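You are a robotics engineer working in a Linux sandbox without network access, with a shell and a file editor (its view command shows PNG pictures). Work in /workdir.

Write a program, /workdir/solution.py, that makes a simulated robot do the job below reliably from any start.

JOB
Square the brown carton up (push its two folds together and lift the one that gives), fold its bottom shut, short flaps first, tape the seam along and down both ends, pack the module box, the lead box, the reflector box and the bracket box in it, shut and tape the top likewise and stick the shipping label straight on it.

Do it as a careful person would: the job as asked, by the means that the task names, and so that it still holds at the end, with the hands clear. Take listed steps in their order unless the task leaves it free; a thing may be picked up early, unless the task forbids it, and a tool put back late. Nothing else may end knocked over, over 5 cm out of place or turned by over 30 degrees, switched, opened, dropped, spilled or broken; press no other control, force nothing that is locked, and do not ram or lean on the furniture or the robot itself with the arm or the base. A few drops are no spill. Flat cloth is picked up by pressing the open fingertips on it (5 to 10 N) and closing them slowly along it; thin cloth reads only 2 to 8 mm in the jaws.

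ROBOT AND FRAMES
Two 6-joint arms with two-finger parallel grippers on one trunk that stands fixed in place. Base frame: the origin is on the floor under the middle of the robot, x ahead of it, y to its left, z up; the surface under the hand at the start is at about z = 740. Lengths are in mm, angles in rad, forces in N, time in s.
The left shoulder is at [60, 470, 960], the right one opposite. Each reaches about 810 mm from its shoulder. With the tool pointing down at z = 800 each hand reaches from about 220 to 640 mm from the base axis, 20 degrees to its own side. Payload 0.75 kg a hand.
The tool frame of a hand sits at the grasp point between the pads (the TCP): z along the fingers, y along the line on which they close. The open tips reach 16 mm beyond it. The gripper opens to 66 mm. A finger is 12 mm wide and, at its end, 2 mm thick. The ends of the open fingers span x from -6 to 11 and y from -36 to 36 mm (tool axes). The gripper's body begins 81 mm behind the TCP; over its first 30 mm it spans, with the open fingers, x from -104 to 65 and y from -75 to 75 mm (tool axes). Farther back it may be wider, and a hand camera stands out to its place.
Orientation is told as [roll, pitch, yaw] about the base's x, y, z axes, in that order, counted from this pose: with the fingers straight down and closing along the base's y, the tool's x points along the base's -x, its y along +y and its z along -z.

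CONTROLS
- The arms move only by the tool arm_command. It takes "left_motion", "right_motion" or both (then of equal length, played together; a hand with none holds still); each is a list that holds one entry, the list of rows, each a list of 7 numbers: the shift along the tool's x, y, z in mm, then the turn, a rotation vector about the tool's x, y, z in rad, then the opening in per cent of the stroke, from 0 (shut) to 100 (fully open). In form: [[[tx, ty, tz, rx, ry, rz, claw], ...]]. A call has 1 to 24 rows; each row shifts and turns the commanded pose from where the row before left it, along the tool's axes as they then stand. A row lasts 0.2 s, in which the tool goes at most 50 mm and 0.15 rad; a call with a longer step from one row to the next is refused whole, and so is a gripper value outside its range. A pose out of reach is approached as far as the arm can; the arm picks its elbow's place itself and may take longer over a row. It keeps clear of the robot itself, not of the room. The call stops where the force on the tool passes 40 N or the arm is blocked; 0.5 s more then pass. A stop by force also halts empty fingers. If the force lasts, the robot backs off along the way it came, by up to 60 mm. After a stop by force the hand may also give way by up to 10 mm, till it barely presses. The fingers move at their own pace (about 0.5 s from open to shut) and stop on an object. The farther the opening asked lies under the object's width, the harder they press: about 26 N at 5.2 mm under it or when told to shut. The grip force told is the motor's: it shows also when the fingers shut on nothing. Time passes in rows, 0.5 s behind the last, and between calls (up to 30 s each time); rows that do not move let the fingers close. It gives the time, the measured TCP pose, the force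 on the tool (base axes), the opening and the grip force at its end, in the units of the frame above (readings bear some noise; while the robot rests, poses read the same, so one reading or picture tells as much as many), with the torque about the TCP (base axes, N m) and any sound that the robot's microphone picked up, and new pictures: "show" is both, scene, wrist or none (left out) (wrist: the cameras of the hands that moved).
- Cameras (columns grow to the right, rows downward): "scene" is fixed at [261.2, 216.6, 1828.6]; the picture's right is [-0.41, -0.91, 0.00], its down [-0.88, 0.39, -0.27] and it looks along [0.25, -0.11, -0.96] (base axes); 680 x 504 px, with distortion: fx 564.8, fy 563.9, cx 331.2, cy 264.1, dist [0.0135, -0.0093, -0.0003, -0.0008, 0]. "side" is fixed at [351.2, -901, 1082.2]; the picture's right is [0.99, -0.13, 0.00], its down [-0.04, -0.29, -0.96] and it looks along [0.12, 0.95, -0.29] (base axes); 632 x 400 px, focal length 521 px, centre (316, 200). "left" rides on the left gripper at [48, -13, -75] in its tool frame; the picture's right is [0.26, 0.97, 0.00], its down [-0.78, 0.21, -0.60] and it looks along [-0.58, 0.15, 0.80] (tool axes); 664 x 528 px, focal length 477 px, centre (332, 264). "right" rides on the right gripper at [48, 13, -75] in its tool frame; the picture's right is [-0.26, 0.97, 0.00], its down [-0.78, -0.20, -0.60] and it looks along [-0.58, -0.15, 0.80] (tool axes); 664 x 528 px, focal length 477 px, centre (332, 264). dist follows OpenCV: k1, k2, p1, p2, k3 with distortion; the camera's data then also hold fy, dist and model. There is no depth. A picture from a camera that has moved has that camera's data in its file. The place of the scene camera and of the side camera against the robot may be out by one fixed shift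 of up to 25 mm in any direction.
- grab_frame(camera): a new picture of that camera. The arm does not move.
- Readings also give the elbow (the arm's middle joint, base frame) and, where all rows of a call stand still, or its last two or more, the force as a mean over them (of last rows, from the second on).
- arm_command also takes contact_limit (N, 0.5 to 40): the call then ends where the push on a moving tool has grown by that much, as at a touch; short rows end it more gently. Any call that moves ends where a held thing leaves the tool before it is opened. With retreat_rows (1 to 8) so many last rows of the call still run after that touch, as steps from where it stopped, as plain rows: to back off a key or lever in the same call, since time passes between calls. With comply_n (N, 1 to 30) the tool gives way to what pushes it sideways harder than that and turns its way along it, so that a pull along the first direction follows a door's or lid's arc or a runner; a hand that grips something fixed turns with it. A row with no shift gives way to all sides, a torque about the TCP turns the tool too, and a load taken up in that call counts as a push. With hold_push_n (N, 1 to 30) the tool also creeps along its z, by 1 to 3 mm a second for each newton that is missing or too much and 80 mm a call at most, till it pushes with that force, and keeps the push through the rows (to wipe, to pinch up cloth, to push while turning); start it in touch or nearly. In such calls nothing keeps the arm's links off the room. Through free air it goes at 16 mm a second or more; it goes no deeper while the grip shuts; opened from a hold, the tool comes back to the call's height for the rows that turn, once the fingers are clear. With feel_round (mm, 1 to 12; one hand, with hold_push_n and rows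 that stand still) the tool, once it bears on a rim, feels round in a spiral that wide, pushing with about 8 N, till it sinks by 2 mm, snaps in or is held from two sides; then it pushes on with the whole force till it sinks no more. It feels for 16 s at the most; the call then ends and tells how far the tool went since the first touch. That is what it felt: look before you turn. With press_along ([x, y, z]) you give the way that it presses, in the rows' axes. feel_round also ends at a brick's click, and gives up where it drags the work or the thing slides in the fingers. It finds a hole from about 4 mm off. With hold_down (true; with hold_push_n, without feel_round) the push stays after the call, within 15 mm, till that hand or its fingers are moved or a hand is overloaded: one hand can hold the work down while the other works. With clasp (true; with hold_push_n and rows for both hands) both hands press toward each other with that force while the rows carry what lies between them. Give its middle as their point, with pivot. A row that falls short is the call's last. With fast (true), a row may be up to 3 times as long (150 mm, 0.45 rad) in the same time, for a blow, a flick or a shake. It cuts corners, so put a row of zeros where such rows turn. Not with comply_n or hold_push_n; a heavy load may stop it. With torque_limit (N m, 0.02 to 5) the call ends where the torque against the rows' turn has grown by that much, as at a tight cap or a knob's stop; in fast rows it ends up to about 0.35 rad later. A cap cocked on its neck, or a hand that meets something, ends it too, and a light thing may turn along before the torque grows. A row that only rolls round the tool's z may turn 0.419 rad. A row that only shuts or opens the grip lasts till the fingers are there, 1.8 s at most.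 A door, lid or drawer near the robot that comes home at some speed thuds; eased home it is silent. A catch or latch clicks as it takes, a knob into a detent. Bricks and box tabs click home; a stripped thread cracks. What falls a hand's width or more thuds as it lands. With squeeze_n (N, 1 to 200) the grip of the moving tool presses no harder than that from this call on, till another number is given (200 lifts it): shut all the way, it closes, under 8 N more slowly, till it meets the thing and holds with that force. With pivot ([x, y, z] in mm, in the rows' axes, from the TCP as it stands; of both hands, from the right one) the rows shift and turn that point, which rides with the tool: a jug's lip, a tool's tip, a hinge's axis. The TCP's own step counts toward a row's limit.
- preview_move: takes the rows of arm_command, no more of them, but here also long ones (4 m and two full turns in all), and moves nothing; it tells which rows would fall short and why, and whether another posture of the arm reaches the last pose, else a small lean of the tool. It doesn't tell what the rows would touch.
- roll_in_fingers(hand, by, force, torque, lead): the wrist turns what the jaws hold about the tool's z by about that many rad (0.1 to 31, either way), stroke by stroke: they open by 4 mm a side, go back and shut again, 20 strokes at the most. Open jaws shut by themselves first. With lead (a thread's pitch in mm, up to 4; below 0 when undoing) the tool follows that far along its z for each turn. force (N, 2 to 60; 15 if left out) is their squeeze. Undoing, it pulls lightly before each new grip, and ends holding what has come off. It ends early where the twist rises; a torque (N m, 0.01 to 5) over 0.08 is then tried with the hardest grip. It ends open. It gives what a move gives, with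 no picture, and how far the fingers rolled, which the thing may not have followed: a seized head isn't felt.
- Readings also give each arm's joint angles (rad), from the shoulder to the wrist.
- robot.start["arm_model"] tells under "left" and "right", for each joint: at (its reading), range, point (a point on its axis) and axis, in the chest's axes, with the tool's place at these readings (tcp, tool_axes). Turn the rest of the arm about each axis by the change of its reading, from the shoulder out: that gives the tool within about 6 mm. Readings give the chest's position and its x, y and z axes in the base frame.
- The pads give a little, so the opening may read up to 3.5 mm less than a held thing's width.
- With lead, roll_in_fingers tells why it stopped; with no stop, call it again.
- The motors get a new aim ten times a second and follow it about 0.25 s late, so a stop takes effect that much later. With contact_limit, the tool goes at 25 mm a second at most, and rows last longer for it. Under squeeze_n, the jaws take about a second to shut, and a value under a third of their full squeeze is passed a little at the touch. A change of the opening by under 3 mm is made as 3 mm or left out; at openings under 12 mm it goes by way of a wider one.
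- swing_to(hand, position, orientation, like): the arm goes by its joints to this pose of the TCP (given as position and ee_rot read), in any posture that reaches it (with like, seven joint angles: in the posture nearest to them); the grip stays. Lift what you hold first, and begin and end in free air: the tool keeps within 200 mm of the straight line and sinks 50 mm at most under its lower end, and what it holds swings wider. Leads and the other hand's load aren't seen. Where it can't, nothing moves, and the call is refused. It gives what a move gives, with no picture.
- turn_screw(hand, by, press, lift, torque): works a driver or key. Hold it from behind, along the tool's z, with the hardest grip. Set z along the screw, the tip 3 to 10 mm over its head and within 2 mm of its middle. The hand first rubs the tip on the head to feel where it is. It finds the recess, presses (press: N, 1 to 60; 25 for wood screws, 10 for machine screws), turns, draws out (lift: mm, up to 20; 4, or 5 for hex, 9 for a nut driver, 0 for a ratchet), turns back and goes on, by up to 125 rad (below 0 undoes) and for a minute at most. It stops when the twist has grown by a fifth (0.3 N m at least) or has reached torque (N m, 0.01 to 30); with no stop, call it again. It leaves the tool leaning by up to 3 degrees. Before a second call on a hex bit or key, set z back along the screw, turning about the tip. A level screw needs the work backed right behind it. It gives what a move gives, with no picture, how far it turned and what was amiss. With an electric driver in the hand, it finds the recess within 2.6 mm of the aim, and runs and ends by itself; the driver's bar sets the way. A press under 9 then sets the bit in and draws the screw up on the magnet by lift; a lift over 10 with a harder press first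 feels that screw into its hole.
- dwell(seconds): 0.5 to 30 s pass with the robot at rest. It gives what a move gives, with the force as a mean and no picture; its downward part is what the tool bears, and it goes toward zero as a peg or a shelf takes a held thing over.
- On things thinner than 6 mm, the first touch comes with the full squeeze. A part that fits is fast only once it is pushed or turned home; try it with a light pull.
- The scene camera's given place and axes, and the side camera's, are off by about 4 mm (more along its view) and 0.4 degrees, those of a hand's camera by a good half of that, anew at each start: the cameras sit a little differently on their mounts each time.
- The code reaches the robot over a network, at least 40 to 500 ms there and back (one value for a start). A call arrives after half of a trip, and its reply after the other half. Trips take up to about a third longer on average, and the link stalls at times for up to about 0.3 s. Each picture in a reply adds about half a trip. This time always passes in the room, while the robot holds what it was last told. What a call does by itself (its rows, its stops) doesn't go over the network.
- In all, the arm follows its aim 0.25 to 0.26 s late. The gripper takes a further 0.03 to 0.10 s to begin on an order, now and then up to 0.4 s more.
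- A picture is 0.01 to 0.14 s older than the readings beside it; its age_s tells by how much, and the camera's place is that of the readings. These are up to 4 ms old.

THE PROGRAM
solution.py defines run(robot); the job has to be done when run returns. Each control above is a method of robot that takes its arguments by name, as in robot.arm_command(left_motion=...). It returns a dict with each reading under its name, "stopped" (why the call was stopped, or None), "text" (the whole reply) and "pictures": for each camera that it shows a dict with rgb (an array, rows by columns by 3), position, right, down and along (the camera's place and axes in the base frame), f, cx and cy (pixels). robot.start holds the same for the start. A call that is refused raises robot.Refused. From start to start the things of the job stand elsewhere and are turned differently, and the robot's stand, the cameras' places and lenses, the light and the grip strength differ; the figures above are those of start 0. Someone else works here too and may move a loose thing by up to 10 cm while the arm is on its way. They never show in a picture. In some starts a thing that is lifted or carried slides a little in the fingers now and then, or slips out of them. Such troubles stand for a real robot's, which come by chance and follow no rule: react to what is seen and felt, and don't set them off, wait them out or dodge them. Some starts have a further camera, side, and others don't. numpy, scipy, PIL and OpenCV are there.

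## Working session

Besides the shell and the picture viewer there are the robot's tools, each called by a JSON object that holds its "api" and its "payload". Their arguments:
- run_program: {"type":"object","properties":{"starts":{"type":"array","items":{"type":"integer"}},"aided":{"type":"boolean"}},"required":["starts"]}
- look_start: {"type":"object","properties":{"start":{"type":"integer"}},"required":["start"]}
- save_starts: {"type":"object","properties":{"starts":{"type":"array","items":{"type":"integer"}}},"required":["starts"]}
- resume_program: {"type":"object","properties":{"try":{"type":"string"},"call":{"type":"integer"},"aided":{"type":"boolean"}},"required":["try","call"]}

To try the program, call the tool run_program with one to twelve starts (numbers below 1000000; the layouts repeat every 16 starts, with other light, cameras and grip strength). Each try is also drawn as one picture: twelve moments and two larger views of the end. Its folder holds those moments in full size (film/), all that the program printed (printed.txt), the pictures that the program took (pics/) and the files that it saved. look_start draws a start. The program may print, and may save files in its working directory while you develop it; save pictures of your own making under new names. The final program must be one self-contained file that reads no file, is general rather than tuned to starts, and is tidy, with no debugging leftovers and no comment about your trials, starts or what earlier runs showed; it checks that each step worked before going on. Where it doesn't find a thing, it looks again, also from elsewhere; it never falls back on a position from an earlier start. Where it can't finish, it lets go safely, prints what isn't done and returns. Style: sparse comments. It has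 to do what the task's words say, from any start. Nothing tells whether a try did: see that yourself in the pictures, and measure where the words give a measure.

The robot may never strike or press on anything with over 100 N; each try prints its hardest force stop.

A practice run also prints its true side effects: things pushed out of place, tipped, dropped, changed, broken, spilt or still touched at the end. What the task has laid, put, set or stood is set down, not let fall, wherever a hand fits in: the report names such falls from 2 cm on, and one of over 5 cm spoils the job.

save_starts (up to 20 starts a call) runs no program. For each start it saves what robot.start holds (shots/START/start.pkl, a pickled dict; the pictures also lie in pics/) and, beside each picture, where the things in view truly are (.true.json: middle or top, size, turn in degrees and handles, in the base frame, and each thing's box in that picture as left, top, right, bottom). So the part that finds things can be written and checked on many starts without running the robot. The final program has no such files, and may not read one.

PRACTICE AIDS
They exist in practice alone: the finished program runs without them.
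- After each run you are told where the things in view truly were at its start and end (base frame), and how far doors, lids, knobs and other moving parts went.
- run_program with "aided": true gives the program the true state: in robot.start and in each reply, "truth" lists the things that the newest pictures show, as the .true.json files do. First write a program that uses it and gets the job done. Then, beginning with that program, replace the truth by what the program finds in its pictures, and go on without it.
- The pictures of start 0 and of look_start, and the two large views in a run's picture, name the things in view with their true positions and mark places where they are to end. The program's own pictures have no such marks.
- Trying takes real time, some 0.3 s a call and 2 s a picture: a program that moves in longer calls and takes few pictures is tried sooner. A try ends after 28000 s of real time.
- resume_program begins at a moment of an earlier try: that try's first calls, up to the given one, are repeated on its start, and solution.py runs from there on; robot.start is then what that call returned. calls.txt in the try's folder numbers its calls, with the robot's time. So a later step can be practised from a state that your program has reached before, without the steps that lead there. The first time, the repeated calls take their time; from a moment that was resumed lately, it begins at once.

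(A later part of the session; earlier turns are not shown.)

```bash
cd /workdir && cat src/c_vision.py src/e_things.py
```

```text
# ---------------------------------------------------------------- pictures

class View:
    """A picture with its camera."""

    def __init__(self, picture, white=None, arm=None):
        self.rgb = np.asarray(picture["rgb"], np.float32) * (np.float32(1) if white is None else np.float32(white))
        self.T = camera_pose(picture)
        self.focal = vec(picture["f"], picture.get("fy", picture["f"]))
        self.centre = vec(picture["cx"], picture["cy"])
        self.dist = picture.get("dist")
        self.arm, self.opening, self.q = arm, arm and arm.width, None

    def project(self, points, T=None):
        Q = apply(inv(self.T if T is None else T), points)
        u = Q[..., :2] / np.maximum(Q[..., 2:], 1.0)
        if self.dist is not None:
            k1, k2, p1, p2, k3 = self.dist
            x, y = u[..., :1], u[..., 1:]
            r = np.minimum(x * x + y * y, 1.5)
            u = u * (1 + r * (k1 + r * (k2 + r * k3))) + np.concatenate(
                [2 * p1 * x * y + p2 * (r + 2 * x * x), p1 * (r + 2 * y * y) + 2 * p2 * x * y], -1)
        return u * self.focal + self.centre

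    def rays(self, pixels):
        u = (np.asarray(pixels, float) - self.centre) / self.focal
        if self.dist is not None:
            u = cv2.undistortPoints(u.reshape(-1, 1, 2), np.eye(3), np.asarray(self.dist, float)).reshape(u.shape)
        return np.concatenate([u, np.ones_like(u[..., :1])], -1) @ self.T[:3, :3].T

    def on_plane(self, pixels, z):
        d = self.rays(pixels)
        return self.T[:3, 3] + d * (z - self.T[2, 3]) / d[..., 2:]

    def sample(self, image, pixels, outside=0):
        g = np.clip(pixels, -9, 9000).astype(np.float32)
        return cv2.remap(image, g[..., 0], g[..., 1], cv2.INTER_LINEAR, borderValue=outside)

    def flatten(self, frame, xs, ys, image=None):
        """The picture as it falls on the frame's xy plane; rows go with xs, columns with ys."""
        X, Y = np.meshgrid(xs, ys, indexing="ij")
        return self.sample(self.rgb if image is None else image,
                           self.project(apply(frame, np.stack([X, Y, 0 * X], -1))))

    def warmth(self):
        return (self.rgb[..., 0] - self.rgb[..., 2]) / (self.rgb.sum(2) + 40)

    def brightness(self):
        return np.log(self.rgb.sum(2) + 30)

    def colours(self):
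        """Hue (-30 to 330 degrees), saturation and value."""
        h, s, v = cv2.split(cv2.cvtColor(cv2.GaussianBlur(self.rgb, (0, 0), 0.6) / 255, cv2.COLOR_RGB2HSV))
        return (h + 30) % 360 - 30, s, v

    def tinted(self, low, high, saturation):
        h, s, v = self.colours()
        return (h > low) & (h < high) & (s > saturation) & (v > 0.12)

    def pale(self):
        _, s, v = self.colours()
        return (s < 0.16) & (v > 0.68)

    def cover(self, bodies):
        """Where convex bodies, given by their corners, lie in the picture."""
        mask = np.zeros(self.rgb.shape[:2], np.uint8)
        for corners in bodies:
            depth = apply(inv(self.T), corners)[:, 2] - 15
            i, j = np.nonzero((depth[:, None] > 0) & (depth < 0))
            cuts = corners[i] + (corners[j] - corners[i]) * (depth[i] / (depth[i] - depth[j]))[:, None]
            if depth.max() > 0:
                pixels = self.project(np.vstack([corners[depth > 0], cuts]))
                cv2.fillConvexPoly(mask, cv2.convexHull(np.int32(np.round(pixels * 16))), 1, shift=4)
        return mask > 0

    def shade(self, solids):
        return self.cover(solid.corners() for solid in solids)

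    def fingers(self):
        """Where a hand's own fingers fill its picture."""
        if not self.arm:
            return np.zeros(self.rgb.shape[:2], bool)
        points = apply(self.T @ inv(self.arm.mount), finger_points(self.opening))
        near = grown(self.cover([points[0::2], points[1::2]]), 6)
        dark = (self.rgb.sum(2) < 190) & (np.abs(self.warmth()) < 0.06) & grown(near, 70)
        return near | grown(cv2.morphologyEx(np.uint8(dark), cv2.MORPH_OPEN, np.ones((15, 15))), 4)


def grown(mask, by):
    return cv2.dilate(mask.astype(np.uint8), np.ones((2 * by + 1, 2 * by + 1))) > 0


def blobs(mask, least):
    """The mask with its larger patches filled out to their hulls, and the patches' middles."""
    filled, middles = np.zeros(mask.shape, np.uint8), []
    closed = cv2.morphologyEx(mask.astype(np.uint8), cv2.MORPH_CLOSE, np.ones((5, 5)))
    for contour in cv2.findContours(closed, cv2.RETR_EXTERNAL, cv2.CHAIN_APPROX_SIMPLE)[0]:
        hull = cv2.convexHull(contour)
        m = cv2.moments(hull)
        if m["m00"] > least:
            cv2.fillConvexPoly(filled, hull, 1)
            middles.append(vec(m["m10"], m["m01"]) / m["m00"])
    return filled > 0, middles


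def agreement(view, solids, mask, hidden):
    """How well the solids cover the mask about them, and how much of them is in sight."""
    model = view.shade(solids)
    seen = model & ~hidden
    either = seen | (mask & ~hidden & grown(model, 4 + int(np.sqrt(model.sum()) / 8)))
    whole = np.vstack([view.project(solid.corners()) for solid in solids])
    framed = np.clip(whole, 0, mask.shape[::-1])
    inside = np.divide(*(cv2.contourArea(cv2.convexHull(np.float32(u))) + 1 for u in (framed, whole)))
    return (seen & mask).sum() / (either.sum() + 1), inside * seen.sum() / (model.sum() + 1)


def contour_of(view, solids, hidden):
    """The solids' outer contour as weights on their corners, with its normals."""
    corners = [view.project(solid.corners()) for solid in solids]
    total, first = sum(len(u) for u in corners), 0
    weights, normals = [np.zeros((0, total))], [np.zeros((0, 2))]
    for u in corners:
        hull = cv2.convexHull(np.float32(u), returnPoints=False).ravel()
        for i, j in zip(hull, np.roll(hull, -1)):
            n = int(min(np.linalg.norm(u[j] - u[i]) / 3 + 0.6, 60))
            if n:
                w = np.zeros((n, total))
                w[:, first + j] = (np.arange(n) + 0.5) / n
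                w[:, first + i] = 1 - w[:, first + j]
                weights.append(w)
                normals.append([unit((u[j] - u[i])[::-1] * (1, -1))] * n)
        first += len(u)
    weights, normals = np.vstack(weights), np.vstack(normals)
    outside = weights @ np.vstack(corners) + 2.5 * normals
    covered = map_coordinates(np.uint8(view.shade(solids) | hidden), outside.T[::-1], order=0, cval=1)
    return weights[covered == 0], normals[covered == 0]


def fit_outline(view, mask, hidden, shape, guess, spread):
    """The values for which the solids of shape(values) have the mask's outline."""
    gap = np.subtract(*(cv2.distanceTransform(np.uint8(m), cv2.DIST_L2, 5) for m in (~mask, mask)))
    gap = np.clip(gap - 0.5 * np.sign(gap), -500, 500)
    x, spread = vec(*guess), vec(*spread)

    def pixels(values):
        return view.project(np.vstack([solid.corners() for solid in shape(values)]))

    for scale in (24, 16, 12, 8, 6, 4, 3, 2, 1.5, 1.2, 1.2):
        weights, normals = contour_of(view, shape(x), hidden)
        u = pixels(x)
        off = map_coordinates(gap, (weights @ u).T[::-1], order=1, mode="nearest")
        J = np.column_stack([(weights @ (pixels(x + 0.01 * step) - u) * normals).sum(1) * 100
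                             for step in np.diag(spread)])
        w = 0.5 / (1 + (off / scale) ** 2) / max(1, scale / 3)
        x = x - spread * np.linalg.solve(J.T * w @ J + np.eye(len(x)), J.T @ (w * off) + (x - guess) / spread)
    return x


def best_fit(view, mask, hidden, shape, guesses, spread, fits=2):
    """Fits from the likeliest guesses. Gives the agreement, the share in sight and the values."""
    ranked = sorted(guesses, key=lambda x: -np.prod(agreement(view, shape(x), mask, hidden)))
    fitted = [fit_outline(view, mask, hidden, shape, guess, spread) for guess in ranked[:fits]]
    found = [(*agreement(view, shape(x), mask, hidden), x) for x in fitted]
    return max(found, key=lambda f: f[0] * f[1] ** 0.25, default=(0.0, 0.0, None))


def outline(segments, spacing):
    """Points, directions and kinds along (from, to, kind) segments."""
    P, D, K = [], [], []
    for a, b, kind in segments:
        a, b = vec(*a), vec(*b)
        n = max(2, int(np.linalg.norm(b - a) / spacing) + 1)
        P.append(np.linspace(a, b, n))
        D += [unit(b - a)] * n
        K += [kind] * n
    return np.vstack(P), np.array(D), np.array(K)


def search(view, T, P, D, reach, score, hidden):
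    """Seeks the best score across each point's line. Gives which were found, where, and the normals."""
    u = view.project(P, T)
    t = view.project(P + D, T) - u
    t /= np.linalg.norm(t, axis=1, keepdims=True) + 1e-9
    n = np.column_stack([t[:, 1], -t[:, 0]])
    s = np.arange(-reach - 8, reach + 9)
    grid = u[:, None] + n[:, None] * s[None, :, None]

    def profile(image, outside=0):
        return np.mean([view.sample(image, grid + k * t[:, None], outside) for k in (-3, -1.5, 0, 1.5, 3)], 0)

    value = score(profile)
    value[cv2.dilate((profile(hidden, 1) > 0).astype(np.uint8), np.ones((1, 5))) > 0] = 0
    value[:, :8] = value[:, -8:] = 0
    i = value.argmax(1).clip(1, len(s) - 2)
    a, b, c = (value[np.arange(len(P)), i + k] for k in (-1, 0, 1))
    offset = s[i] + 0.5 * (a - c) / (a - 2 * b + c - 1e-9)
    return (b > 1) & (a > 0) & (c > 0), u + n * offset[:, None], n


# ---------------------------------------------------------------- the things of the job

BOXES = {"module box": (150, 58, 36), "lead box": (80, 55, 30),
         "reflector box": (70, 52, 22), "bracket box": (76, 44, 32)}
# hue from, hue to, least saturation
TINTS = {"module box": (17, 37, 0.52), "lead box": (41, 66, 0.42), "reflector box": (-18, 14, 0.4),
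         "bracket box": (210, 242, 0.42), "tape gun": (-18, 14, 0.42)}
WEIGHTS = {"module box": 1.5, "lead box": 0.6, "reflector box": 0.3, "bracket box": 0.6, "tape gun": 3.5, "label": 0.0}
ROLLER, ROLL, HANDLE = vec(142, -50, 0), vec(37, 9.5, 0), vec(-88.5, -18, 0)
GUN_LEVEL, LABEL_LEVEL = 29.0, 75.0
LABEL = (114, 76, 0.4)
BOARD, BOARD_LEAN = (427, 305), rad(30)
CARD_THICK = 3.4
# heights of the long flaps' hinges, standing on the open top flaps and on the shut bottom
BOTTOM_UP, UPRIGHT = FLAP + HEIGHT, HEIGHT + CARD_THICK / 2


def gun_solids(T):
    return [Solid(T @ pose(ROLL), (106, 106, 58), 53), Solid(T @ pose(HANDLE), (130, 22, 34)),
            Solid(T @ pose(ROLLER), (24, 24, 54), 12), Solid(T @ pose((108, -22, 0), rot_z(-0.6)), (85, 44, 54))]


def gun_red(T):
    return [Solid(T @ pose(ROLL + 24.5 * EZ), (72, 72, 2), 36), Solid(T @ pose(HANDLE), (129, 22, 34), 3)]


def board_plate(T, thick=4.0):
    return [Solid(T @ pose(R=rot_y(BOARD_LEAN)) @ pose((thick / 2, 0, BOARD[1] / 2)), (thick, *BOARD))]


class Carton:
    """Where the carton is and how it is folded. Its frame has x along the seam and z toward the open end.

    Sides 0 to 3 face +y, -x, -y and +x. Angles are in degrees.
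    """

    def __init__(self, place, level=BOTTOM_UP, angle=90.0, lying=False, short=0.0, long=0.0):
        self.place, self.level, self.angle, self.lying = place, level, angle, lying
        self.short, self.long = short, long

    def but(self, **changes):
        return Carton(**{**vars(self), **changes})

    def facing_away(self):
        """The same carton with its x pointing away from the robot."""
        return self.but(place=self.place @ pose(R=rot_z(np.pi * (self.place[0, 0] < 0))))

    def frame(self):
        """A lying carton's place is the middle of the wall beneath, with x toward its top flaps."""
        if not self.lying:
            return self.place
        a = rad(self.angle)
        return self.place @ pose((RIM_X, -WIDTH / 2 * np.cos(a), WIDTH / 2 * np.sin(a) + CARD_THICK),
                                 np.column_stack([-EY, EZ, -EX]))

    def top(self):
        """A frame in the middle of the shut flaps' upper face."""
        return self.place @ pose((0, 0, self.level + CARD_THICK / 2))

    def corner(self, k):
        a = rad(self.angle)
        ahead = LENGTH / 2 * (1 - 2 * (k % 2)) + WIDTH / 2 * np.cos(a)
        return vec(ahead, WIDTH / 2 * np.sin(a), 0) * (1 - 2 * (k % 4 // 2))

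    def wall(self, k):
        """A frame at the foot of a side, in the middle of the card, with x inward."""
        a, b = self.corner(k), self.corner(k + 1)
        along = unit(a - b)
        inward = np.cross(along, EZ)
        return self.frame() @ pose((a + b - CARD_THICK * inward) / 2, np.column_stack([inward, along, EZ]))

    def flap(self, k, fold):
        """A frame in a flap's hinge, with z along the flap and x out of its inner face."""
        return self.wall(k) @ pose((0, 0, self.level - 4 * (k % 2)), rot_y(rad(fold)))

    def panels(self, thick=CARD_THICK, sides=range(4)):
        """Walls and flaps, thickened outward."""
        found, out = [], (CARD_THICK - thick) / 2
        for k in sides:
            span, fold = (WIDTH, self.short) if k % 2 else (LENGTH, self.long)
            overlap = 2 * CARD_THICK * np.sin(rad(self.angle))
            found += [Solid(self.wall(k) @ pose((out, 0, self.level / 2)), (thick, span + overlap, self.level)),
                      Solid(self.flap(k, fold) @ pose((out, 0, FLAP / 2)), (thick, span - 6, FLAP))]
        return found

    def seen(self):
        floor = [Solid(self.place @ pose((0, 0, 4)), (LENGTH, WIDTH, 8))] * int(self.level == UPRIGHT)
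        return self.panels() + floor

    def bulk(self):
        T = self.place
        corners = apply(inv(T), np.vstack([panel.corners() for panel in self.panels()]))
        low, high = corners.min(0), corners.max(0)
        return Solid(T @ pose((low + high) / 2), high - low)


def flat_values(T):
    return vec(T[0, 3], T[1, 3], heading(T))


class Job:
    """What is known of the table, and the looking that keeps it up to date."""

    def __init__(self, rig):
        self.rig = rig
        self.rng = np.random.default_rng(1)
        self.carton = self.board = self.edge = self.feeder = self.label = None
        self.places, self.sizes = {}, {name: vec(*size) for name, size in {**BOXES, "label": LABEL}.items()}
        self.loose = ["tape gun", "label", *BOXES]
        self.packed = {}
        self.held = {}
        self.way_back = {}
        self.gun_home = None

    def body(self, name, T):
        return gun_solids(T) if name == "tape gun" else [Solid(T, self.sizes[name])]

    def things(self, *skip):
        feeder = [Solid(self.feeder @ pose((36, 0, -LABEL_LEVEL / 2)), (112, 124, LABEL_LEVEL))] if self.feeder is not None else []
        return feeder + [solid for name, T in self.places.items() if name not in skip for solid in self.body(name, T)]

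    def solids(self, *skip):
        """All that stands on the table but the carton."""
        return self.things(*skip) + board_plate(self.board, 120.0)

    def in_hands(self, skip=None):
        return [solid for arm, (name, hold) in self.held.items() if arm is not skip
                for solid in self.body(name, arm.place() @ inv(hold))]

    def take_up(self, arm, name, hold):
        """Notes that a hand holds a thing; hold is the tool's pose in the thing's frame."""
        self.held[arm] = name, hold
        self.places.pop(name, None)
        arm.carried = np.vstack([solid.points(30) if solid.radius == 0 else solid.corners()
                                 for solid in self.body(name, inv(hold))])
        arm.load = [(-WEIGHTS[name] * EZ, apply(inv(hold), (15 * (name == "tape gun"), 0, 0)))]

    def let_go(self, arm):
        self.held.pop(arm, None)
        arm.carried, arm.load = np.zeros((0, 3)), []

    def check_grip(self, arm):
        name, hold = self.held[arm]
        if arm.width < 12:
            self.let_go(arm)
            raise Failed(f"the {name} has slipped out of the fingers")

    def put_back(self, arm):
        """Sets what a hand holds down where it came from."""
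        name, hold = self.held[arm]
        places, opening = self.way_back[arm]
        way = [T @ hold for T in places]
        self.go(arm, posture_for(arm, way[::-1], arm.aim, -(name == "tape gun"))[1])
        self.rig.play({arm: way[::-1]})
        self.let_go(arm)
        self.rig.grip(arm, opening)
        self.places[name] = places[0]
        self.rig.move(arm, way[0] @ pose((0, 0, -60)), step=12)

    def go(self, arm, posture, opening=None):
        """Takes an arm through free air to a posture."""
        if opening is not None and abs(arm.claw * STROKE / 100 - opening) > 1:
            self.rig.grip(arm, opening)
        carton = self.carton.panels() if self.carton.long < -20 else [self.carton.bulk()]
        # The gun's weight would twist it in fingers that point up or down.
        level = arm in self.held and self.held[arm][0] == "tape gun"
        travel(self.rig, arm, posture, self.solids() + self.in_hands(arm) + carton, level)

    def park(self, *arms):
        for arm in arms or self.rig.arms:
            if arm not in self.held and np.abs(arm.aim - parked(arm)).max() > 0.05:
                self.go(arm, parked(arm))

    def peek(self, arm, target, directions, distance=260.0):
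        """A hand camera's picture of the target; directions list (azimuth, tilt) as for lean, best first."""
        options = []
        for k, (azimuth, tilt) in enumerate(directions):
            for spin in (180, 0, 90, 270):
                T = aim_camera(arm, target - distance * lean(azimuth, tilt), target, rad(azimuth + spin + 1))
                options.append((k / 4, [T], None))
        solids = self.solids() + self.in_hands() + [self.carton.bulk(), TOP] + arm_solids(self.rig.other(arm))
        self.go(arm, choose(arm, options, OPEN_HAND, solids, 40)[1], STROKE)
        self.rig.wait(0.5)
        return self.rig.look(arm)

    def overlook(self, arm, target):
        """A picture of the target from above, on the arm's side of it."""
        toward = azimuth_of(target - arm.shoulder)
        return self.peek(arm, target, [(toward + turn, tilt) for tilt in (30, 45, 15) for turn in (0, 30, -30)], 330)

    def hidden(self, view, solids):
        arms = [solid for arm in self.rig.arms if arm is not view.arm for solid in arm_solids(arm)]
        return grown(view.shade(arms + [PLATE]), 4) | grown(view.shade(solids), 2) | view.fingers()

    def on_table(self, point):
        return self.edge - 20 < point[0] < self.edge + 560 and abs(point[1]) < 680

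    def patches(self, view, name):
        """Where a picture has this thing's colour, the middles of those patches, and where it could be hidden."""
        alike = [] if name == "label" else self.things(name, "label") + self.in_hands()
        hidden = self.hidden(view, alike + [self.carton.bulk()])
        return *blobs((view.pale() if name == "label" else view.tinted(*TINTS[name])) & ~hidden, 120), hidden

    def sight(self, view, name, in_sight=0.6):
        """Looks for a thing in a picture, first where it was. Tells whether it is found."""
        mask, middles, hidden = self.patches(view, name)
        if name in BOXES:
            a, b, c = BOXES[name]
            forms = [(size, size[2] / 2) for size in (self.sizes[name], *map(np.array, ((a, b, c), (a, c, b), (b, c, a))))]
        else:
            forms = [(LABEL, LABEL_LEVEL) if name == "label" else (None, GUN_LEVEL)]

        def guesses(size, level):
            points = [view.on_plane(middle, TABLE + (2 * level - 4 if size is None else level)) for middle in middles]
            yaws = rad(np.arange(-180, 180, 15) if size is None else np.arange(-90, 90, 30))
            return [vec(*(p - rot_z(yaw) @ ROLL * (size is None))[:2], yaw)
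                    for p in points if self.on_table(p) for yaw in yaws]

        trials = [(*forms[0], [flat_values(self.places[name])], in_sight)] if name in self.places else []
        for size, level, starts, least in trials + [(*form, guesses(*form), 0.8) for form in forms]:
            def shape(x):
                T = planar(*x, TABLE + level)
                return gun_red(T) if size is None else [Solid(T, size)]

            fit, share, x = best_fit(view, mask, hidden, shape, starts, (30, 30, 0.5), 3)
            if fit > 0.82 and share > least:
                before, self.places[name] = self.places.get(name), planar(*x, TABLE + level)
                if name == "tape gun":
                    moved_by_others = before is not None and apart(before, self.places[name])[0] > 50
                    if self.gun_home is None or moved_by_others:
                        self.gun_home = self.places[name]
                elif name in BOXES:
                    self.sizes[name] = size
                else:
                    self.places[name] = self.feeder = toward_feeder(view, self.places[name])
                return True
        return False

    def sight_carton(self, view, expected, free=(), wide=True):
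        """Fits each of these cartons to a picture, with some of its angles free. Gives the best, or None."""
        mask = cv2.GaussianBlur(view.warmth(), (0, 0), 0.7) > 0.052
        if self.label is not None:
            mask |= blobs(view.pale() & ~view.shade(board_plate(self.board)), 300)[0]
        hidden = self.hidden(view, self.things("label") + self.in_hands() + board_plate(self.board))
        spread = (30, 30, 0.3, *[15] * len(free))
        shifts = [np.r_[dx, dy, rad(turn), [0] * len(free)] for dx in range(-120, 121, 40)
                  for dy in range(-120, 121, 40) for turn in (-40, -20, 0, 20, 40)]
        best = (0.88, None)
        for steps in ([0], shifts)[:1 + wide]:
            for carton in expected:
                def moved(x):
                    return carton.but(place=planar(*x[:3]), **dict(zip(free, x[3:])))

                first = np.r_[flat_values(carton.place), [getattr(carton, name) for name in free]]
                fit, share, x = best_fit(view, mask, hidden, lambda v: moved(v).seen(),
                                         [first + step for step in steps], spread, 4)
                if fit > best[0] and share > 0.3:
                    best = (fit, moved(x))
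            if best[0] > 0.93:
                break
        return best[1]

    def sight_fixtures(self, view):
        """Finds the table's front edge and the instruction board."""
        xs, ys = np.arange(120, 420, 2.0), np.arange(-450, 450, 4.0)
        top = view.flatten(pose((0, 0, TABLE)), xs, ys, np.float32(view.tinted(185, 240, 0.09)))
        self.edge = xs[np.argmax(np.convolve(top.mean(1) > 0.25, np.ones(10))[9:] > 9.5)]
        guesses = [vec(self.edge + dx, y, 0) for dx in (440, 490, 540) for y in range(-200, 201, 80)]
        fit, _, x = best_fit(view, blobs(view.pale(), 6000)[0], self.hidden(view, []),
                             lambda v: board_plate(planar(*v)), guesses, (40, 60, 0.2))
        check(fit > 0.75, "the instruction board is not in sight")
        self.board = planar(*x)

    def glance(self):
        """Makes sure, from where the arms are, that nothing has been moved meanwhile."""
        view = self.rig.look()
        for name, T in [(name, self.places[name]) for name in self.loose if name in self.places]:
            mask, _, hidden = self.patches(view, name)
            fit, share = agreement(view, gun_red(T) if name == "tape gun" else self.body(name, T), mask, hidden)
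            check(fit > 0.3 or share < 0.6, f"the {name} was moved")
            if fit < 0.7 and self.sight(view, name, 0.85):
                check(apart(T, self.places[name])[0] < 25, f"the {name} was moved")
        seen = self.sight_carton(view, [self.carton], wide=False)
        if seen is None:
            seen = self.sight_carton(view, [self.carton])
        check(seen is None or apart(seen.place, self.carton.place)[0] < 25, "the carton was moved")

    def find(self, name, view):
        """Finds a thing in the scene picture or, failing that, with the hands' cameras."""
        if self.sight(view, name):
            return
        spots = [vec(self.edge + dx, y, TABLE) for y in (300, -300, 500, -500, 100, -100) for dx in (120, 300)]
        for spot in ([self.places[name][:3, 3]] if name in self.places else []) + spots:
            arm = self.rig.left if spot[1] > 0 else self.rig.right
            try:
                found = arm not in self.held and self.sight(self.overlook(arm, spot), name)
            except Failed:
                continue
            self.park(arm)
            if found:
                return
        raise Failed(f"the {name} is nowhere in sight")

    def survey(self, *expected, free=(), wanted=()):
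        """Stands back and looks at the whole table. The carton has to be one of those expected."""
        self.park()
        view, expected = self.rig.look(), expected or [self.carton]
        for _ in range(2):
            for name in self.loose:
                self.sight(view, name)
            seen = self.sight_carton(view, expected, free)
            if seen is None or apart(seen.place, self.carton.place)[0] < 25:
                break
            self.carton = seen
        for arm in self.rig.arms:
            if seen is None and arm not in self.held:
                seen = self.sight_carton(self.overlook(arm, self.carton.bulk().T[:3, 3]), expected, free)
                self.park(arm)
        check(seen, "the carton is not as it should be")
        self.carton = seen
        for name in wanted:
            self.find(name, view)


def toward_feeder(view, T):
    """The label's frame, turned so that its x points to the dark feeder under it."""
    ends = [view.flatten(T, side * np.arange(63.0, 78, 3), np.arange(-40.0, 41, 8)).mean() for side in (1, -1)]
    return T if ends[0] <= ends[1] else T @ pose(R=rot_z(np.pi))


def take_stock(job):
    job.sight_fixtures(job.rig.look())
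    job.survey(wanted=job.loose)
```

```bash
cd /workdir && cat src/e_zhandle.py src/i_pack.py src/k_run.py
```

```text
# ---------------------------------------------------------------- handling loose things

GUN_HOLD = pose((-39, -18, -3), stance(0, 0, 180))
GUN_OPENING = 46.0
GUN_POINTS = np.vstack([solid.corners() for solid in gun_solids(pose())])


def holds_for(size):
    """Tool poses in a box's frame, with the fingers on two sides near its top, and their costs."""
    found = []
    for turn in (0, 90, 180, 270):
        if size[1 - turn // 90 % 2] < STROKE - 5:
            for pitch in (0, 15, -15, 30, -30, 42, -42):
                R = rot_z(rad(turn)) @ rot_y(rad(pitch)) @ DOWN
                found.append((abs(pitch) / 50, tip_at((0, 0, size[2] / 2 - min(15 + abs(pitch) / 10, size[2] - 7)), R)))
    return found


def width_in(size, hold):
    return np.abs(hold[:3, 1]) @ size


def reaching(T):
    return [T @ pose((0, 0, -70)), T, shifted(T, 50 * EZ)]


def grasps_for(job, name, solids):
    """The ways in which a hand can take a box, with their costs."""
    found = []
    for arm in job.rig.arms:
        for cost, hold in holds_for(job.sizes[name]):
            try:
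                cost, _, posture = rate(arm, [(cost, reaching(job.places[name] @ hold), None)], OPEN_HAND, solids + [TOP], 10)
                found.append((cost, (arm, hold, posture)))
            except Failed:
                continue
    return found


def take_box(job, name, arm, hold, posture):
    rig, before = job.rig, job.places[name]
    job.go(arm, posture, STROKE)
    rig.settle(arm)
    check(job.sight(rig.look(arm), name, 0.4) and apart(before, job.places[name])[0] < 15, f"the {name} was moved")
    grasp = min((job.places[name] @ pose(R=rot_z(yaw)) @ hold for yaw in (0, np.pi)), key=lambda T: apart(T, arm.goal())[1])
    rig.move(arm, grasp @ pose((0, 0, -28)), step=12)
    rig.settle(arm, within=1.0)
    rig.move(arm, grasp, step=5)
    check(np.linalg.norm(arm.miss()) < 6, f"a finger has come down on the {name}")
    if abs(rig.grip(arm, 0) - width_in(job.sizes[name], hold) + 1) > 4:
        rig.grip(arm, STROKE)
        raise Failed(f"the fingers have not met the {name}")
    way = [grasp] + line(grasp, shifted(grasp, 50 * EZ), 8)
    job.take_up(arm, name, hold)
    job.way_back[arm] = [T @ inv(hold) for T in way], STROKE
    rig.play({arm: way})
    job.check_grip(arm)


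def pinch_gun(job, grasp, posture):
    rig, arm = job.rig, job.rig.right
    job.go(arm, posture, GUN_OPENING)
    job.glance()
    rig.move(arm, grasp @ pose((0, 0, -35)), step=15)
    rig.settle(arm)
    rig.move(arm, grasp, step=7)
    if not 17 < rig.grip(arm, 0) < 28:
        rig.grip(arm, GUN_OPENING)
        rig.move(arm, reaching(grasp)[0])
        raise Failed("the fingers have not met the gun's handle")


def plan_slide(job, carton, target):
    """The right hand's way to slide the gun over the table to this place."""
    here, solids = job.places["tape gun"], job.solids("tape gun") + [carton.bulk()]
    check(room(line(here, target, 15), GUN_POINTS, solids) > min(8.0, room([here], GUN_POINTS, solids) - 2), "the gun's way is barred")
    ways = [reaching(here @ hold)[:2] + reaching(target @ hold)[1::-1] for hold in (GUN_HOLD, GUN_HOLD @ pose(R=rot_z(np.pi)))]
    return rate(job.rig.right, [(0, way, way) for way in ways], np.vstack([BODY, finger_points(GUN_OPENING)]), solids, 10)


def slide_gun(job, target):
    rig, arm = job.rig, job.rig.right
    _, way, posture = plan_slide(job, job.carton, target)
    pinch_gun(job, way[1], posture)
    job.places["tape gun"] = target
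    rig.move(arm, way[2], step=6, turn=0.04)
    rig.grip(arm, GUN_OPENING)
    rig.move(arm, way[3], step=12)


def plan_aside(job, name):
    """A place out of the way for a loose thing, and the work that takes it there."""
    here = job.places[name]
    if name == "tape gun":
        def plan(T):
            check(room([T], GUN_POINTS, job.solids(name)) > 28, "there is no room for the tape gun")
            return plan_slide(job, job.carton, T)[0], (T, lambda: slide_gun(job, T))

        places = [planar(x, here[1, 3] - d, 0, here[2, 3]) for x in (470, 500, 440) for d in (100, 75, 50, 25)]
        return cheapest(plan, [(abs(T[0, 3] - 470) / 100 + abs(T[1, 3] + 450) / 30, T) for T in places if T[1, 3] > -490])

    solids, points = job.solids(name) + [job.carton.bulk()], Solid(pose(), job.sizes[name]).points()
    arm, hold, posture = cheapest(lambda grasp: (0, grasp), grasps_for(job, name, solids))

    def carry(T):
        take_box(job, name, arm, hold, posture)
        job.way_back[arm] = [T] + line(T, shifted(T, 50 * EZ), 8), STROKE
        job.put_back(arm)

    def plan(T):
        return rate(arm, [(0, reaching(T @ hold), None)], OPEN_HAND, solids + [TOP])[0], (T, lambda: carry(T))

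    places = [planar(x, arm.side * y, heading(here) + rad(turn), here[2, 3]) for x in np.arange(max(300, job.edge + 20), 540, 30)
              for y in range(400, 601, 40) for turn in (0, 45, -45, 90)]
    spares = [min(room([T], points, solids), 2 * (apply(T, points)[:, 0].min() - job.edge), 45) for T in places]
    return cheapest(plan, [(abs(T[0, 3] - 400) / 200 + abs(abs(T[1, 3]) - 540) / 200 + apart(here, T)[1] / 4 + (45 - spare) / 10, T)
                           for T, spare in zip(places, spares) if spare > 20])


def with_room(job, plan, easy=np.inf, about=None):
    """Gives plan(job), whose first item is its cost. Where that fails or is not easy, things near the carton,
    or near the thing that it is about, are first put aside."""
    def trial(names):
        places, works = dict(job.places), []
        try:
            for name in names:
                job.places[name], work = plan_aside(job, name)
                works.append(work)
            found = plan(job)
            return max(found[0] - easy, 0.0), (found, names, works)
        finally:
            job.places = places

    middle = job.body(about, job.places[about])[0] if about else job.carton.bulk()
    near = sorted((name for name in job.loose if name in job.places and name not in ("label", about)),
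                  key=lambda name: distances(job.body(name, job.places[name]), middle.points(40)).min())
    near.sort(key=lambda name: name == "tape gun")
    found, names, works = cheapest(trial, [(0.7 * n, names) for n in range(4) for names in combinations(near, n)])
    for name, work in zip(names, works):
        work()
    if names:
        job.survey(wanted=names)
    return plan(job) if names else found


# ---------------------------------------------------------------- packing

FLOOR = 2 * CARD_THICK + 0.6
INSIDE = (WIDTH - CARD_THICK) / 2
PACKING_AZIMUTHS = (-15, -35, 5)


def packed_solids(job, carton):
    return [Solid(carton.place @ T, job.sizes[name]) for name, T in job.packed.items()]


def slots_for(job, name):
    """Places in the carton's frame. The module box lies along one wall and the others are stacked across
    beside it, in the middle, where the short flaps do not sweep."""
    size = job.sizes[name]
    if name == "module box":
        return [pose((0, 0, FLOOR + size[2] / 2), rot_z(yaw)) for yaw in (0, np.pi)]
    side = -np.sign(job.packed["module box"][1, 3])
    below = FLOOR + sum(job.sizes[other][2] for other in job.packed if other != "module box")
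    y = INSIDE - size[0] / 2 + 2.5 if below == FLOOR else 30
    return [pose((0, side * y, below + size[2] / 2), rot_z(yaw)) for yaw in (np.pi / 2, -np.pi / 2)]


def plan_put(job, carton, arm, name, hold):
    """The way down into the carton. Beside the module box, a box slides down the wall."""
    size, options = job.sizes[name], []
    for slot in slots_for(job, name):
        y, z = slot[1:3, 3]
        over = max(12, FLOOR + 48 + size[2] / 2 - z)
        for gap in (0, 6, 12):
            way = [(0, -y / 2, 125 + size[2] / 2 - z), (0, -y / 4, over + 15), (0, -y / 4, over), (0, 0, over), (0, 0, gap)]
            poses = [carton.place @ shifted(slot, d) @ hold for d in way]
            options.append((gap / 10, poses, (poses, slot)))
    points = np.vstack([BODY, finger_points(min(STROKE, width_in(size, hold) + 7))])
    return rate(arm, options, points, carton.panels() + packed_solids(job, carton) + job.solids(name), 8)


def plan_shove(job, carton, arm):
    """The fingertips' way to push the module box against the wall on this arm's side."""
    side, size = arm.side * np.sign(carton.place[1, 1]), job.sizes["module box"]
    first, last = job.packed["module box"][1, 3] - side * size[1] / 2, side * (INSIDE - size[1] + 1)
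    options, z = [], FLOOR + size[2] - 12
    for begin in (-14, -20, -26, -32):
        for end in (0, 8, -8):
            for roll in (0, 180):
                start = first - side * (11 - begin / 4)
                spots = [(start, 135, begin), (start, z, begin), (last, z, end), (last - 10 * side, z, end), (start, 135, begin)]
                poses = [carton.place @ touch(vec(0, y, up), -side * EY, stance(90 * side, tilt, roll)) for y, up, tilt in spots]
                options.append((abs(end) / 30 - (begin + 14) / 40, poses, (poses, side)))
    return rate(arm, options, SHUT_HAND, carton.panels() + job.solids(), 8)


def shove_module(job):
    rig = job.rig
    job.survey(free=("long",), wanted=["lead box"])
    arm = rig.left if job.places["lead box"][1, 3] > 0 else rig.right
    arrange(job, lambda carton: plan_shove(job, carton, arm)[0] / 2, PACKING_AZIMUTHS, 35 * arm.side)
    _, (poses, side), posture = plan_shove(job, job.carton, arm)
    job.go(arm, posture, 0)
    job.glance()
    rig.move(arm, poses[1], step=12)
    rig.move(arm, *poses[2:4], step=4)
    rig.move(arm, poses[4], step=12)
    job.packed["module box"][1, 3] = side * (INSIDE - job.sizes["module box"][1] / 2)


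def plan_pick(job, carton, name, grasps):
    def plan(grasp):
        arm, hold, _ = grasp
        check(room(reaching(job.places[name] @ hold), OPEN_HAND, carton.panels()) > 12, f"the carton is in the way of the {name}")
        cost = plan_put(job, carton, arm, name, hold)[0]
        return cost, (cost, grasp)

    return cheapest(plan, grasps)


def plan_draw(job, carton, arm, name):
    """The fingertips' way to hook over the far edge of a box and draw it closer."""
    box, size, solids = job.places[name], job.sizes[name], job.solids(name) + [carton.bulk()]
    toward, options = azimuth_of(box[:3, 3] - arm.shoulder), []
    for axis, half in ((sign * box[:3, k], size[k] / 2) for k in (0, 1) for sign in (1, -1)):
        off = wrap(azimuth_of(axis) - toward, 360)
        barred = room([shifted(box, -d * axis) for d in (25, 50, 80)], Solid(pose(), size).points(), solids) < 3
        for tilt, turn, aside, roll in product((42, 32, 52), (0, 12, -12, 25, -25, 45, -45), (0, 14), (0, 180)):
            if max(abs(off), abs(off - turn)) < 70:
                spot = box[:3, 3] + size[2] / 2 * EZ + axis * (half + 7 + 9 * np.tan(rad(tilt))) + np.copysign(aside, off) * np.cross(EZ, axis)
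                poses = [tip_at(spot + d, stance(toward + turn, tilt, roll))
                         for d in (30 * EZ, -10 * EZ, -10 * EZ - 90 * axis, 40 * EZ - 85 * axis)]
                options.append((abs(off) / 60 + tilt / 60 + abs(turn) / 90 + aside / 50 + 3 * barred, poses, poses))
    return rate(arm, options, SHUT_HAND, solids + [TOP], 12)


def draw_near(job, name):
    arm = job.rig.left if job.places[name][1, 3] > 0 else job.rig.right
    arrange(job, lambda carton: plan_draw(job, carton, arm, name)[0] / 2, PACKING_AZIMUTHS, -70 * arm.side)
    _, poses, posture = plan_draw(job, job.carton, arm, name)
    job.go(arm, posture, 0)
    job.glance()
    job.rig.move(arm, *poses[1:], step=6)
    job.survey(free=("long",), wanted=[name])


def pick(job, name):
    def plan(job):
        grasps = grasps_for(job, name, job.solids(name))
        check(grasps, f"no hand can take the {name}")
        return min(cost for cost, _ in grasps), grasps

    for _ in range(3):
        if not grasps_for(job, name, board_plate(job.board, 120.0)):
            draw_near(job, name)
    _, grasps = with_room(job, plan, 1.5, name)
    arrange(job, lambda carton: plan_pick(job, carton, name, grasps)[0] / 2, PACKING_AZIMUTHS, 35 * grasps[0][1][0].side)
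    _, grasp = plan_pick(job, job.carton, name, plan(job)[1])
    take_box(job, name, *grasp)
    return grasp[0]


def pack(job, name):
    rig = job.rig
    holding = [arm for arm, (held, _) in job.held.items() if held == name]
    job.survey(free=("long",), wanted=[name] * (not holding))
    arm = holding[0] if holding else pick(job, name)
    job.go(arm, plan_put(job, job.carton, arm, name, job.held[arm][1])[2])
    job.check_grip(arm)
    job.glance()
    hold = job.held[arm][1]
    _, (poses, slot), _ = plan_put(job, job.carton, arm, name, hold)
    rig.move(arm, poses[0], step=14)
    rig.settle(arm)
    rig.move(arm, poses[1], step=12)
    rig.move(arm, *poses[2:], step=5)
    check(arm.miss()[2] < 12, f"the {name} does not go down into the carton")
    job.let_go(arm)
    rig.grip(arm, width_in(job.sizes[name], hold) + 7)
    job.loose.remove(name)
    job.packed[name] = slot
    rig.move(arm, shifted(poses[-1], 22 * EZ), step=5)
    rig.move(arm, poses[0], step=14)


# ---------------------------------------------------------------- the whole job

def back_off(job):
    """Takes each hand away from what it may be touching."""
    rig = job.rig
    for arm in rig.arms:
        arm.load = arm.load[:1] * (arm in job.held)
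        here, solids = arm.place(), job.solids() + [job.carton.bulk()] if job.board is not None else []
        if room([here], np.vstack([OPEN_HAND, arm.carried]), solids + [TOP]) < 25:
            for back, up in ((45, 45), (45, 10), (20, 40), (15, 0)):
                try:
                    rig.move(arm, here @ pose((0, 0, -back / 3)), shifted(here @ pose((0, 0, -back)), up * EZ), step=8)
                    break
                except (Failed, rig.robot.Refused):
                    continue


def attempt(job, step, *arguments, tries=4):
    for left in range(tries, 0, -1):
        try:
            return step(job, *arguments)
        except Exception as trouble:
            print(f"{step.__name__.replace('_', ' ')}: {trouble}")
            back_off(job)
            if left == 1:
                raise


def stand_back(job):
    """Leaves both hands empty and clear."""
    for arm in job.rig.arms:
        try:
            if arm in job.held:
                job.put_back(arm)
            if job.board is not None:
                job.park(arm)
        except Exception as trouble:
            print(f"standing back: {trouble}")


STEPS = [("finding the things", [(calibrate,), (take_stock,)]),
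         ("squaring the carton", [(open_flat,), (stand_up,), (make_square,)]),
         ("shutting the bottom", [(fold_short_flaps,), (fold_long_flaps,)]),
         ("taping the bottom", [(tape_seam,)]),
         ("packing", [(turn_over,), (spread_flaps,), (pack, "module box"), (shove_module,),
                      (pack, "lead box"), (pack, "reflector box"), (pack, "bracket box")]),
         ("shutting the top", [(fold_short_flaps,), (fold_long_flaps,)]),
         ("taping the top", [(tape_seam,)]),
         ("labelling", [(stick_label,)]),
         ("putting the tape gun back", [(return_gun,)])]


def run(robot):
    job = Job(Rig(robot))
    for n, (_, steps) in enumerate(STEPS):
        try:
            for step in steps:
                attempt(job, *step)
        except Exception:
            print("Not done:", ", ".join(name for name, _ in STEPS[n:]))
            break
    stand_back(job)
```

```bash
cd /workdir && cat src/f_square.py
```

```text
# ---------------------------------------------------------------- squaring up

PIN_Y = -15.0


def lower_finger(azimuth, tilt, up, opening):
    """Axes and lower fingertip of a leaning hand that has one finger above the other."""
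    return tool_axes(lean(azimuth, tilt), up * EZ), vec(3, -up * max(opening / 2 + 1.3, 2.25), 16)


def held_at(frame, point, finger):
    return frame @ tip_at(point, *finger)


def tip_of(arm, frame, finger):
    return apply(inv(frame) @ arm.place(), finger[1])


def feel_table(rig, frame, spots):
    """The heights at which fingertips read when they rest on the table; spots: {arm: (x, y, finger)}."""
    for z, step in ((8, 12), (-3, 3)):
        rig.play({arm: line(arm.goal(), held_at(frame, (x, y, z), finger), step) for arm, (x, y, finger) in spots.items()})
    rig.play({arm: [arm.goal()] * 2 for arm in spots},
             loads={arm: [[(4 * EZ, spot[2][1])]] * 2 for arm, spot in spots.items()})
    heights = [tip_of(arm, frame, spot[2])[2] for arm, spot in spots.items()]
    check(np.abs(heights).max() < 6.5, "a fingertip has not come down on the table")
    return heights


def right_fold(angle):
    return vec(0, -LENGTH / 2 - WIDTH * np.cos(rad(angle)), WIDTH * np.sin(rad(angle)))


def under_fold(x, angle):
    """Where a fingertip bears on the lower wall, just inside the right fold."""
    slope = rad(max(angle, 42))
    return np.maximum(right_fold(angle) + (x, 13 * np.cos(slope), -13 * np.sin(slope)), (-np.inf, -np.inf, 0))


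def plan_fold_grip(job, arm, frames):
    y = LENGTH / 2 if arm.side > 0 else right_fold(job.carton.angle)[1]
    options = []
    for x in (-30, -60, 0, 30, -90):
        for tilt in (14, 5, 24):
            for up in (1, -1):
                finger = lower_finger(-90 * arm.side, tilt, up, 0)
                spots = [(frames[0], 14, 70), (frames[0], 14, 0), (frames[1], 10, 0), (frames[1], 10, 70)]
                poses = [held_at(F, (x, y + arm.side * out, z), finger) for F, out, z in spots]
                options.append((abs(x + 30) / 60 + abs(tilt - 14) / 30, poses[:2] + line(*poses[1:3]) + poses[3:], (x, y, finger)))
    return rate(arm, options, SHUT_HAND, job.solids(), 14)


def plan_pin(job, F):
    options = []
    for azimuth in (0, -10):
        for up in (1, -1):
            steep, flat = (lower_finger(azimuth, tilt, up, 0) for tilt in (30, 47))
            poses = [held_at(F, (x, PIN_Y, z), finger) for x, z, finger in
                     ((-138, 50, steep), (-138, 0, steep), (-123, 4, flat), (-140, 20, flat))]
            options.append((-azimuth / 10 - up / 4, poses, (steep, flat)))
    return rate(job.rig.left, options, SHUT_HAND, job.solids(), 10)


def plan_lift(job, F):
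    options = []
    for x in (-105, -85):
        for azimuth in (90, 75, 60):
            for tilt in (42, 36):
                for up in (1, -1):
                    finger = lower_finger(azimuth, tilt, up, STROKE)
                    spots = [(x, -268, 70), (x, -268, 0)] + [under_fold(x, a) for a in (2, 20, 45, 70, 90, 112)]
                    cost = (x + 105) / 30 + (90 - azimuth) / 40 + (42 - tilt) / 12 - up / 10
                    options.append((cost, [held_at(F, spot, finger) for spot in spots], (x, finger)))
    return rate(job.rig.right, options, OPEN_HAND, job.solids(), 14)


def plan_stand(job, lying):
    """A hand's way from the pinch on the upper flap till the carton stands on its top flaps."""
    F = lying.place
    standing = lying.but(place=planar(max(420, job.edge + 110), F[1, 3] - 40, rad(-91)), lying=False)
    first, last = (carton.frame() @ pose((0, 0, RIM_X + z)) for carton, z in ((lying, 0), (standing, 2)))
    way = [shifted(blend(first, last, t), (20 * np.sin(np.pi * t) ** 0.5 + 45 * np.sin(np.pi * t)) * EZ)
           for t in np.linspace(0, 1, 13)[2:-1]] + [last]
    rim = apply(lying.flap(0, 0), (0, 0, FLAP - 20))
    check(room([pose()], standing.bulk().points(), job.solids()) > 5, "there is no room to stand the carton up")

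    def plan(arm):
        options = []
        for azimuth in (30, 20, 40, 10, 0):
            for shift in (20, 50, -10):
                for up in (1, -1):
                    pinch = pose(rim + arm.side * shift * F[:3, 1], F[:3, :3] @ tool_axes(lean(-arm.side * azimuth, 90), up * EZ))
                    pitched = nudged(pinch, np.r_[0, 0, 0, F[:3, 1] * rad(12)])
                    poses = [pitched @ pose((0, 0, -50)), pitched] + [T @ inv(first) @ pinch for T in way]
                    poses.append(poses[-1] @ pose((0, 0, -50)))
                    options.append((abs(azimuth - 30) / 40 + abs(shift - 20) / 60, poses, poses))
        cost, poses, posture = rate(arm, options, OPEN_HAND, job.solids() + [TOP])
        return cost, (cost, arm, standing, poses, posture)

    return cheapest(plan, [(0, job.rig.left), (0.3, job.rig.right)])


def plan_flat_place(job):
    """Where the flat carton has to lie for both hands to open it and stand it up."""
    here = job.carton.place
    rim = inv(here) @ job.carton.bulk().T
    points = apply(rim, block(*[(-half, half) for half in job.carton.bulk().size / 2], 18))
    least = min(8.0, room([here], points, job.solids()) - 2)
    candidates = [(0.0, here)] if 455 < here[0, 3] < 490 and abs(heading(here)) < rad(8) else []
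    for x in (468, 456, 478):
        for y in here[1, 3] + np.arange(-90, 91, 15):
            for yaw in (0, 6, -6):
                F = planar(x, y, rad(yaw))
                spare = room([F], points, job.solids())
                if spare > least and room(line(here, F, 15, 0.05), points, job.solids()) > least:
                    candidates.append((0.3 + abs(x - 468) / 30 + abs(y - 60) / 200 + abs(yaw) / 10 + 2 * max(0, 1 - spare / 30) ** 2, F))

    def plan(F):
        cost = plan_pin(job, F)[0] + plan_lift(job, F)[0] + plan_stand(job, job.carton.but(place=F, angle=46))[0] / 2
        grips = [plan_fold_grip(job, arm, (here, F)) for arm in job.rig.arms if F is not here]
        cost += sum(grip[0] for grip in grips) / 2
        return cost, (cost, F, [grip[1:] for grip in grips])

    return cheapest(plan, candidates)


def slide_flat(job):
    """Takes the flat carton between the fingertips by its two folds and slides it to where it is opened."""
    rig = job.rig
    _, target, plans = with_room(job, plan_flat_place, 2.0)
    if not plans:
        return
    here = job.carton.place
    grips = {arm: grip for arm, (grip, _) in zip(rig.arms, plans)}
    for arm, (_, posture) in zip(rig.arms, plans):
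        job.go(arm, posture, 0)
    job.glance()
    heights = feel_table(rig, here, {arm: (x, y + 14 * arm.side, finger) for arm, (x, y, finger) in grips.items()})

    def both(F, out, up):
        return {arm: held_at(F, (x, y + arm.side * out, z + up), finger)
                for (arm, (x, y, finger)), z in zip(grips.items(), heights)}

    def go(F, out, up, step):
        rig.play({arm: line(arm.goal(), T, step) for arm, T in both(F, out, up).items()})

    go(here, 14, 1, 3)
    go(here, -2, 1, 3)
    job.carton.place = target
    rig.play({arm: [both(F, -2, 1)[arm] for F in line(here, target, 6, 0.025)] for arm in rig.arms})
    go(target, 10, 1, 4)
    go(target, 10, 70, 15)


def pin_flap(rig, F, finger, table):
    """Presses the left fingertips on the strip of the lower flap that stands out under the upper one."""
    arm = rig.left
    for x in (-123.5, -122, -125, -120.5):
        rig.move(arm, held_at(F, (-138, PIN_Y, table + 8), finger), held_at(F, (-135, PIN_Y, table + 6), finger), step=4)
        rig.settle(arm, within=0.8)
        rig.move(arm, held_at(F, (x - 1.5, PIN_Y, table + 5.5), finger), step=2)
        rig.move(arm, held_at(F, (x, PIN_Y, table + 2), finger), step=1.5)
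        arm.load = [(14 * EZ, finger[1])]
        rig.play({arm: [arm.goal()] * 2})
        if 1.3 < tip_of(arm, F, finger)[2] - table < 5.2:
            return x
        arm.load = []
        rig.move(arm, shifted(arm.goal(), 12 * EZ), step=4)
    raise Failed("the fingertips do not get onto the lower flap")


def lift_fold(job):
    """Holds the lower wall down, lifts the right fold and pushes it toward the left one till the creases give."""
    rig = job.rig
    left, right = rig.arms
    seen = job.sight_carton(job.overlook(left, apply(job.carton.place, (-60, -50, 0))), [job.carton])
    check(seen and apart(seen.place, job.carton.place)[0] < 25, "the flat carton is not where it was slid")
    job.carton, F = seen, seen.place
    _, (steep, flat), pin_posture = plan_pin(job, F)
    _, (x, finger), lift_posture = plan_lift(job, F)
    job.go(left, pin_posture, 0)
    job.go(right, lift_posture, STROKE)
    job.glance()
    pin_table, table = feel_table(rig, F, {left: (-138, PIN_Y, steep), right: (x, -268, finger)})
    pinned = pin_flap(rig, F, steep, pin_table)

    def lift(*angles):
        rig.play({right: [held_at(F, under_fold(x, a) + table * EZ, finger) for a in angles]})

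    def leave(angles):
        if len(angles):
            lift(*angles)
        rig.move(right, shifted(right.goal(), F[:3, :3] @ (0, -45, 0)), shifted(right.goal(), F[:3, :3] @ (0, -60, 90)), step=15)

    def unpin():
        left.load = []
        rig.move(left, shifted(left.goal(), 8 * EZ), step=4)
        rig.move(left, *(shifted(left.goal(), F[:3, :3] @ d) for d in ((-15, 0, 6), (-28, 0, 30), (-28, 0, 120))), step=12)

    rig.move(right, held_at(F, (x, -266, table + 0.5), finger), held_at(F, under_fold(x, 2) + table * EZ, finger), step=2)
    lift(*range(3, 13))
    left.load = [(11 * EZ, steep[1])]
    rig.move(left, held_at(F, (pinned + 1, PIN_Y, pin_table + 2), flat), step=2, turn=0.03)
    lift(*range(13, 25))
    seen = job.sight_carton(rig.look(right), [job.carton.but(angle=22.0)], ("angle",), wide=False)
    if not (seen and seen.angle > 17 and np.all(np.abs(apply(inv(F), seen.place[:3, 3])) < (14, 8, 1))):
        lift(*range(22, 1, -2))
        rig.move(right, held_at(F, (x, -268, table + 2), finger), held_at(F, (x, -268, 70), finger), step=8)
        unpin()
        raise Failed("the fold has not given")
    job.carton.angle = 46.0
    lift(*range(26, 113, 3), *range(106, 62, -6))
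    unpin()
    leave(range(60, 35, -5))


def open_flat(job):
    job.survey(job.carton, job.carton.but(angle=2.0), job.carton.but(angle=40.0), free=("angle",))
    if job.carton.angle < 35:
        if job.carton.angle < 4:
            job.survey(job.carton.but(angle=2.0))
        slide_flat(job)
        lift_fold(job)
        job.survey(free=("angle",))
        check(job.carton.angle > 35, "the carton has fallen flat again")


def stand_up(job):
    """Pinches the upper flap and stands the carton on its top flaps."""
    rig = job.rig
    if job.carton.lying:
        _, arm, standing, poses, posture = with_room(job, lambda job: plan_stand(job, job.carton))
        expected = [standing.but(angle=57.0), job.carton]
        job.go(arm, posture, STROKE)
        job.glance()
        rig.move(arm, poses[1], step=15)
        try:
            check(rig.grip(arm, 0) < 12, "the fingers have not met the flap")
            rig.move(arm, *poses[2:-1], step=15, turn=0.08)
            job.carton = expected[0]
        finally:
            rig.grip(arm, 50)
            rig.move(arm, arm.goal() @ pose((0, 0, -50)))
            job.survey(*expected, free=("angle",))
    check(not job.carton.lying, "the carton does not stand")


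def diagonal_of(angle):
    """The azimuth of the diagonal through the folds, against the seam."""
    return azimuth_of(Carton(None, angle=angle).corner(0))


def squeeze(job, far):
    """Takes the standing carton's two folds between open fingers and pushes them together to this angle."""
    rig, carton = job.rig, job.carton
    middle, first = carton.place[:2, 3], carton.angle
    diagonal = (np.degrees(heading(carton.place)) + diagonal_of(first)) % 180
    goal = vec(max(400.0, job.edge + 100), middle[1])

    def state(angle, t):
        yaw = diagonal + t * (103 - diagonal) - diagonal_of(angle)
        return carton.but(place=planar(*(middle + t * (goal - middle)), rad(yaw)), angle=angle)

    def hand(arm, angle, t, out, opening, tilt, roll):
        now, half = state(angle, t), rad(angle / 2)
        inward = 180 + angle / 2
        depth = opening / 2 / np.tan(half) - CARD_THICK / np.sin(half) - 2.5 - out
        point = now.corner(0) + depth * lean(inward, 90) + 160 * EZ
        return now.place @ pose(R=rot_z(np.pi * (arm.side < 0))) @ tip_at(point, stance(inward, tilt, roll))

    def snug(angle):
        """Fingers set wide would wedge a sharp fold shut."""
        return np.clip(4 * round(6 * np.tan(rad(angle / 2))), 16, 40)

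    closing = [(first, 0, out, snug(first)) for out in (28, 21, 14, 8, 4, 4, 4, 4, 0)]
    pushing = [(angle, t, 0, snug(angle)) for t, angle in np.linspace((0, first), (1, far), 22)[1:]]
    easing = [(angle, 1, 0, 40) for angle in (far, *np.arange(far, 80, -4))] + [(82, 1, 20, 40), (82, 1, 45, 40)]
    holds = {}
    for arm in rig.arms:
        keys = [(first, 0, 36, snug(first))] + pushing[::4] + easing[-1:]
        options = [(abs(tilt - 65) / 20 + (roll == 0) / 4, [hand(arm, *key, tilt, roll) for key in keys], (tilt, roll))
                   for tilt in (65, 55) for roll in (180, 0)]
        holds[arm], posture = choose(arm, options, OPEN_HAND, job.solids())
        job.go(arm, posture, 44)
    job.glance()
    job.carton = state(90.0, 1)
    steps = closing + pushing + easing
    openings = [44] * 5 + [step[3] for step in steps[5:]]
    rig.play({arm: [hand(arm, *step, *holds[arm]) for step in steps] for arm in rig.arms}, dict.fromkeys(rig.arms, openings))


def make_square(job):
    """Over-bends the creases, further each time, till the carton stays square."""
    far = 125.0
    job.survey(job.carton, job.carton.but(angle=60.0), free=("angle",))
    for _ in range(4):
        if job.carton.angle > 88:
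            break
        squeeze(job, far)
        job.survey(free=("angle",))
        far = min(134.0, far + 90.5 - job.carton.angle)
    check(abs(job.carton.angle - 90) < 6, "the carton does not stay square")
```

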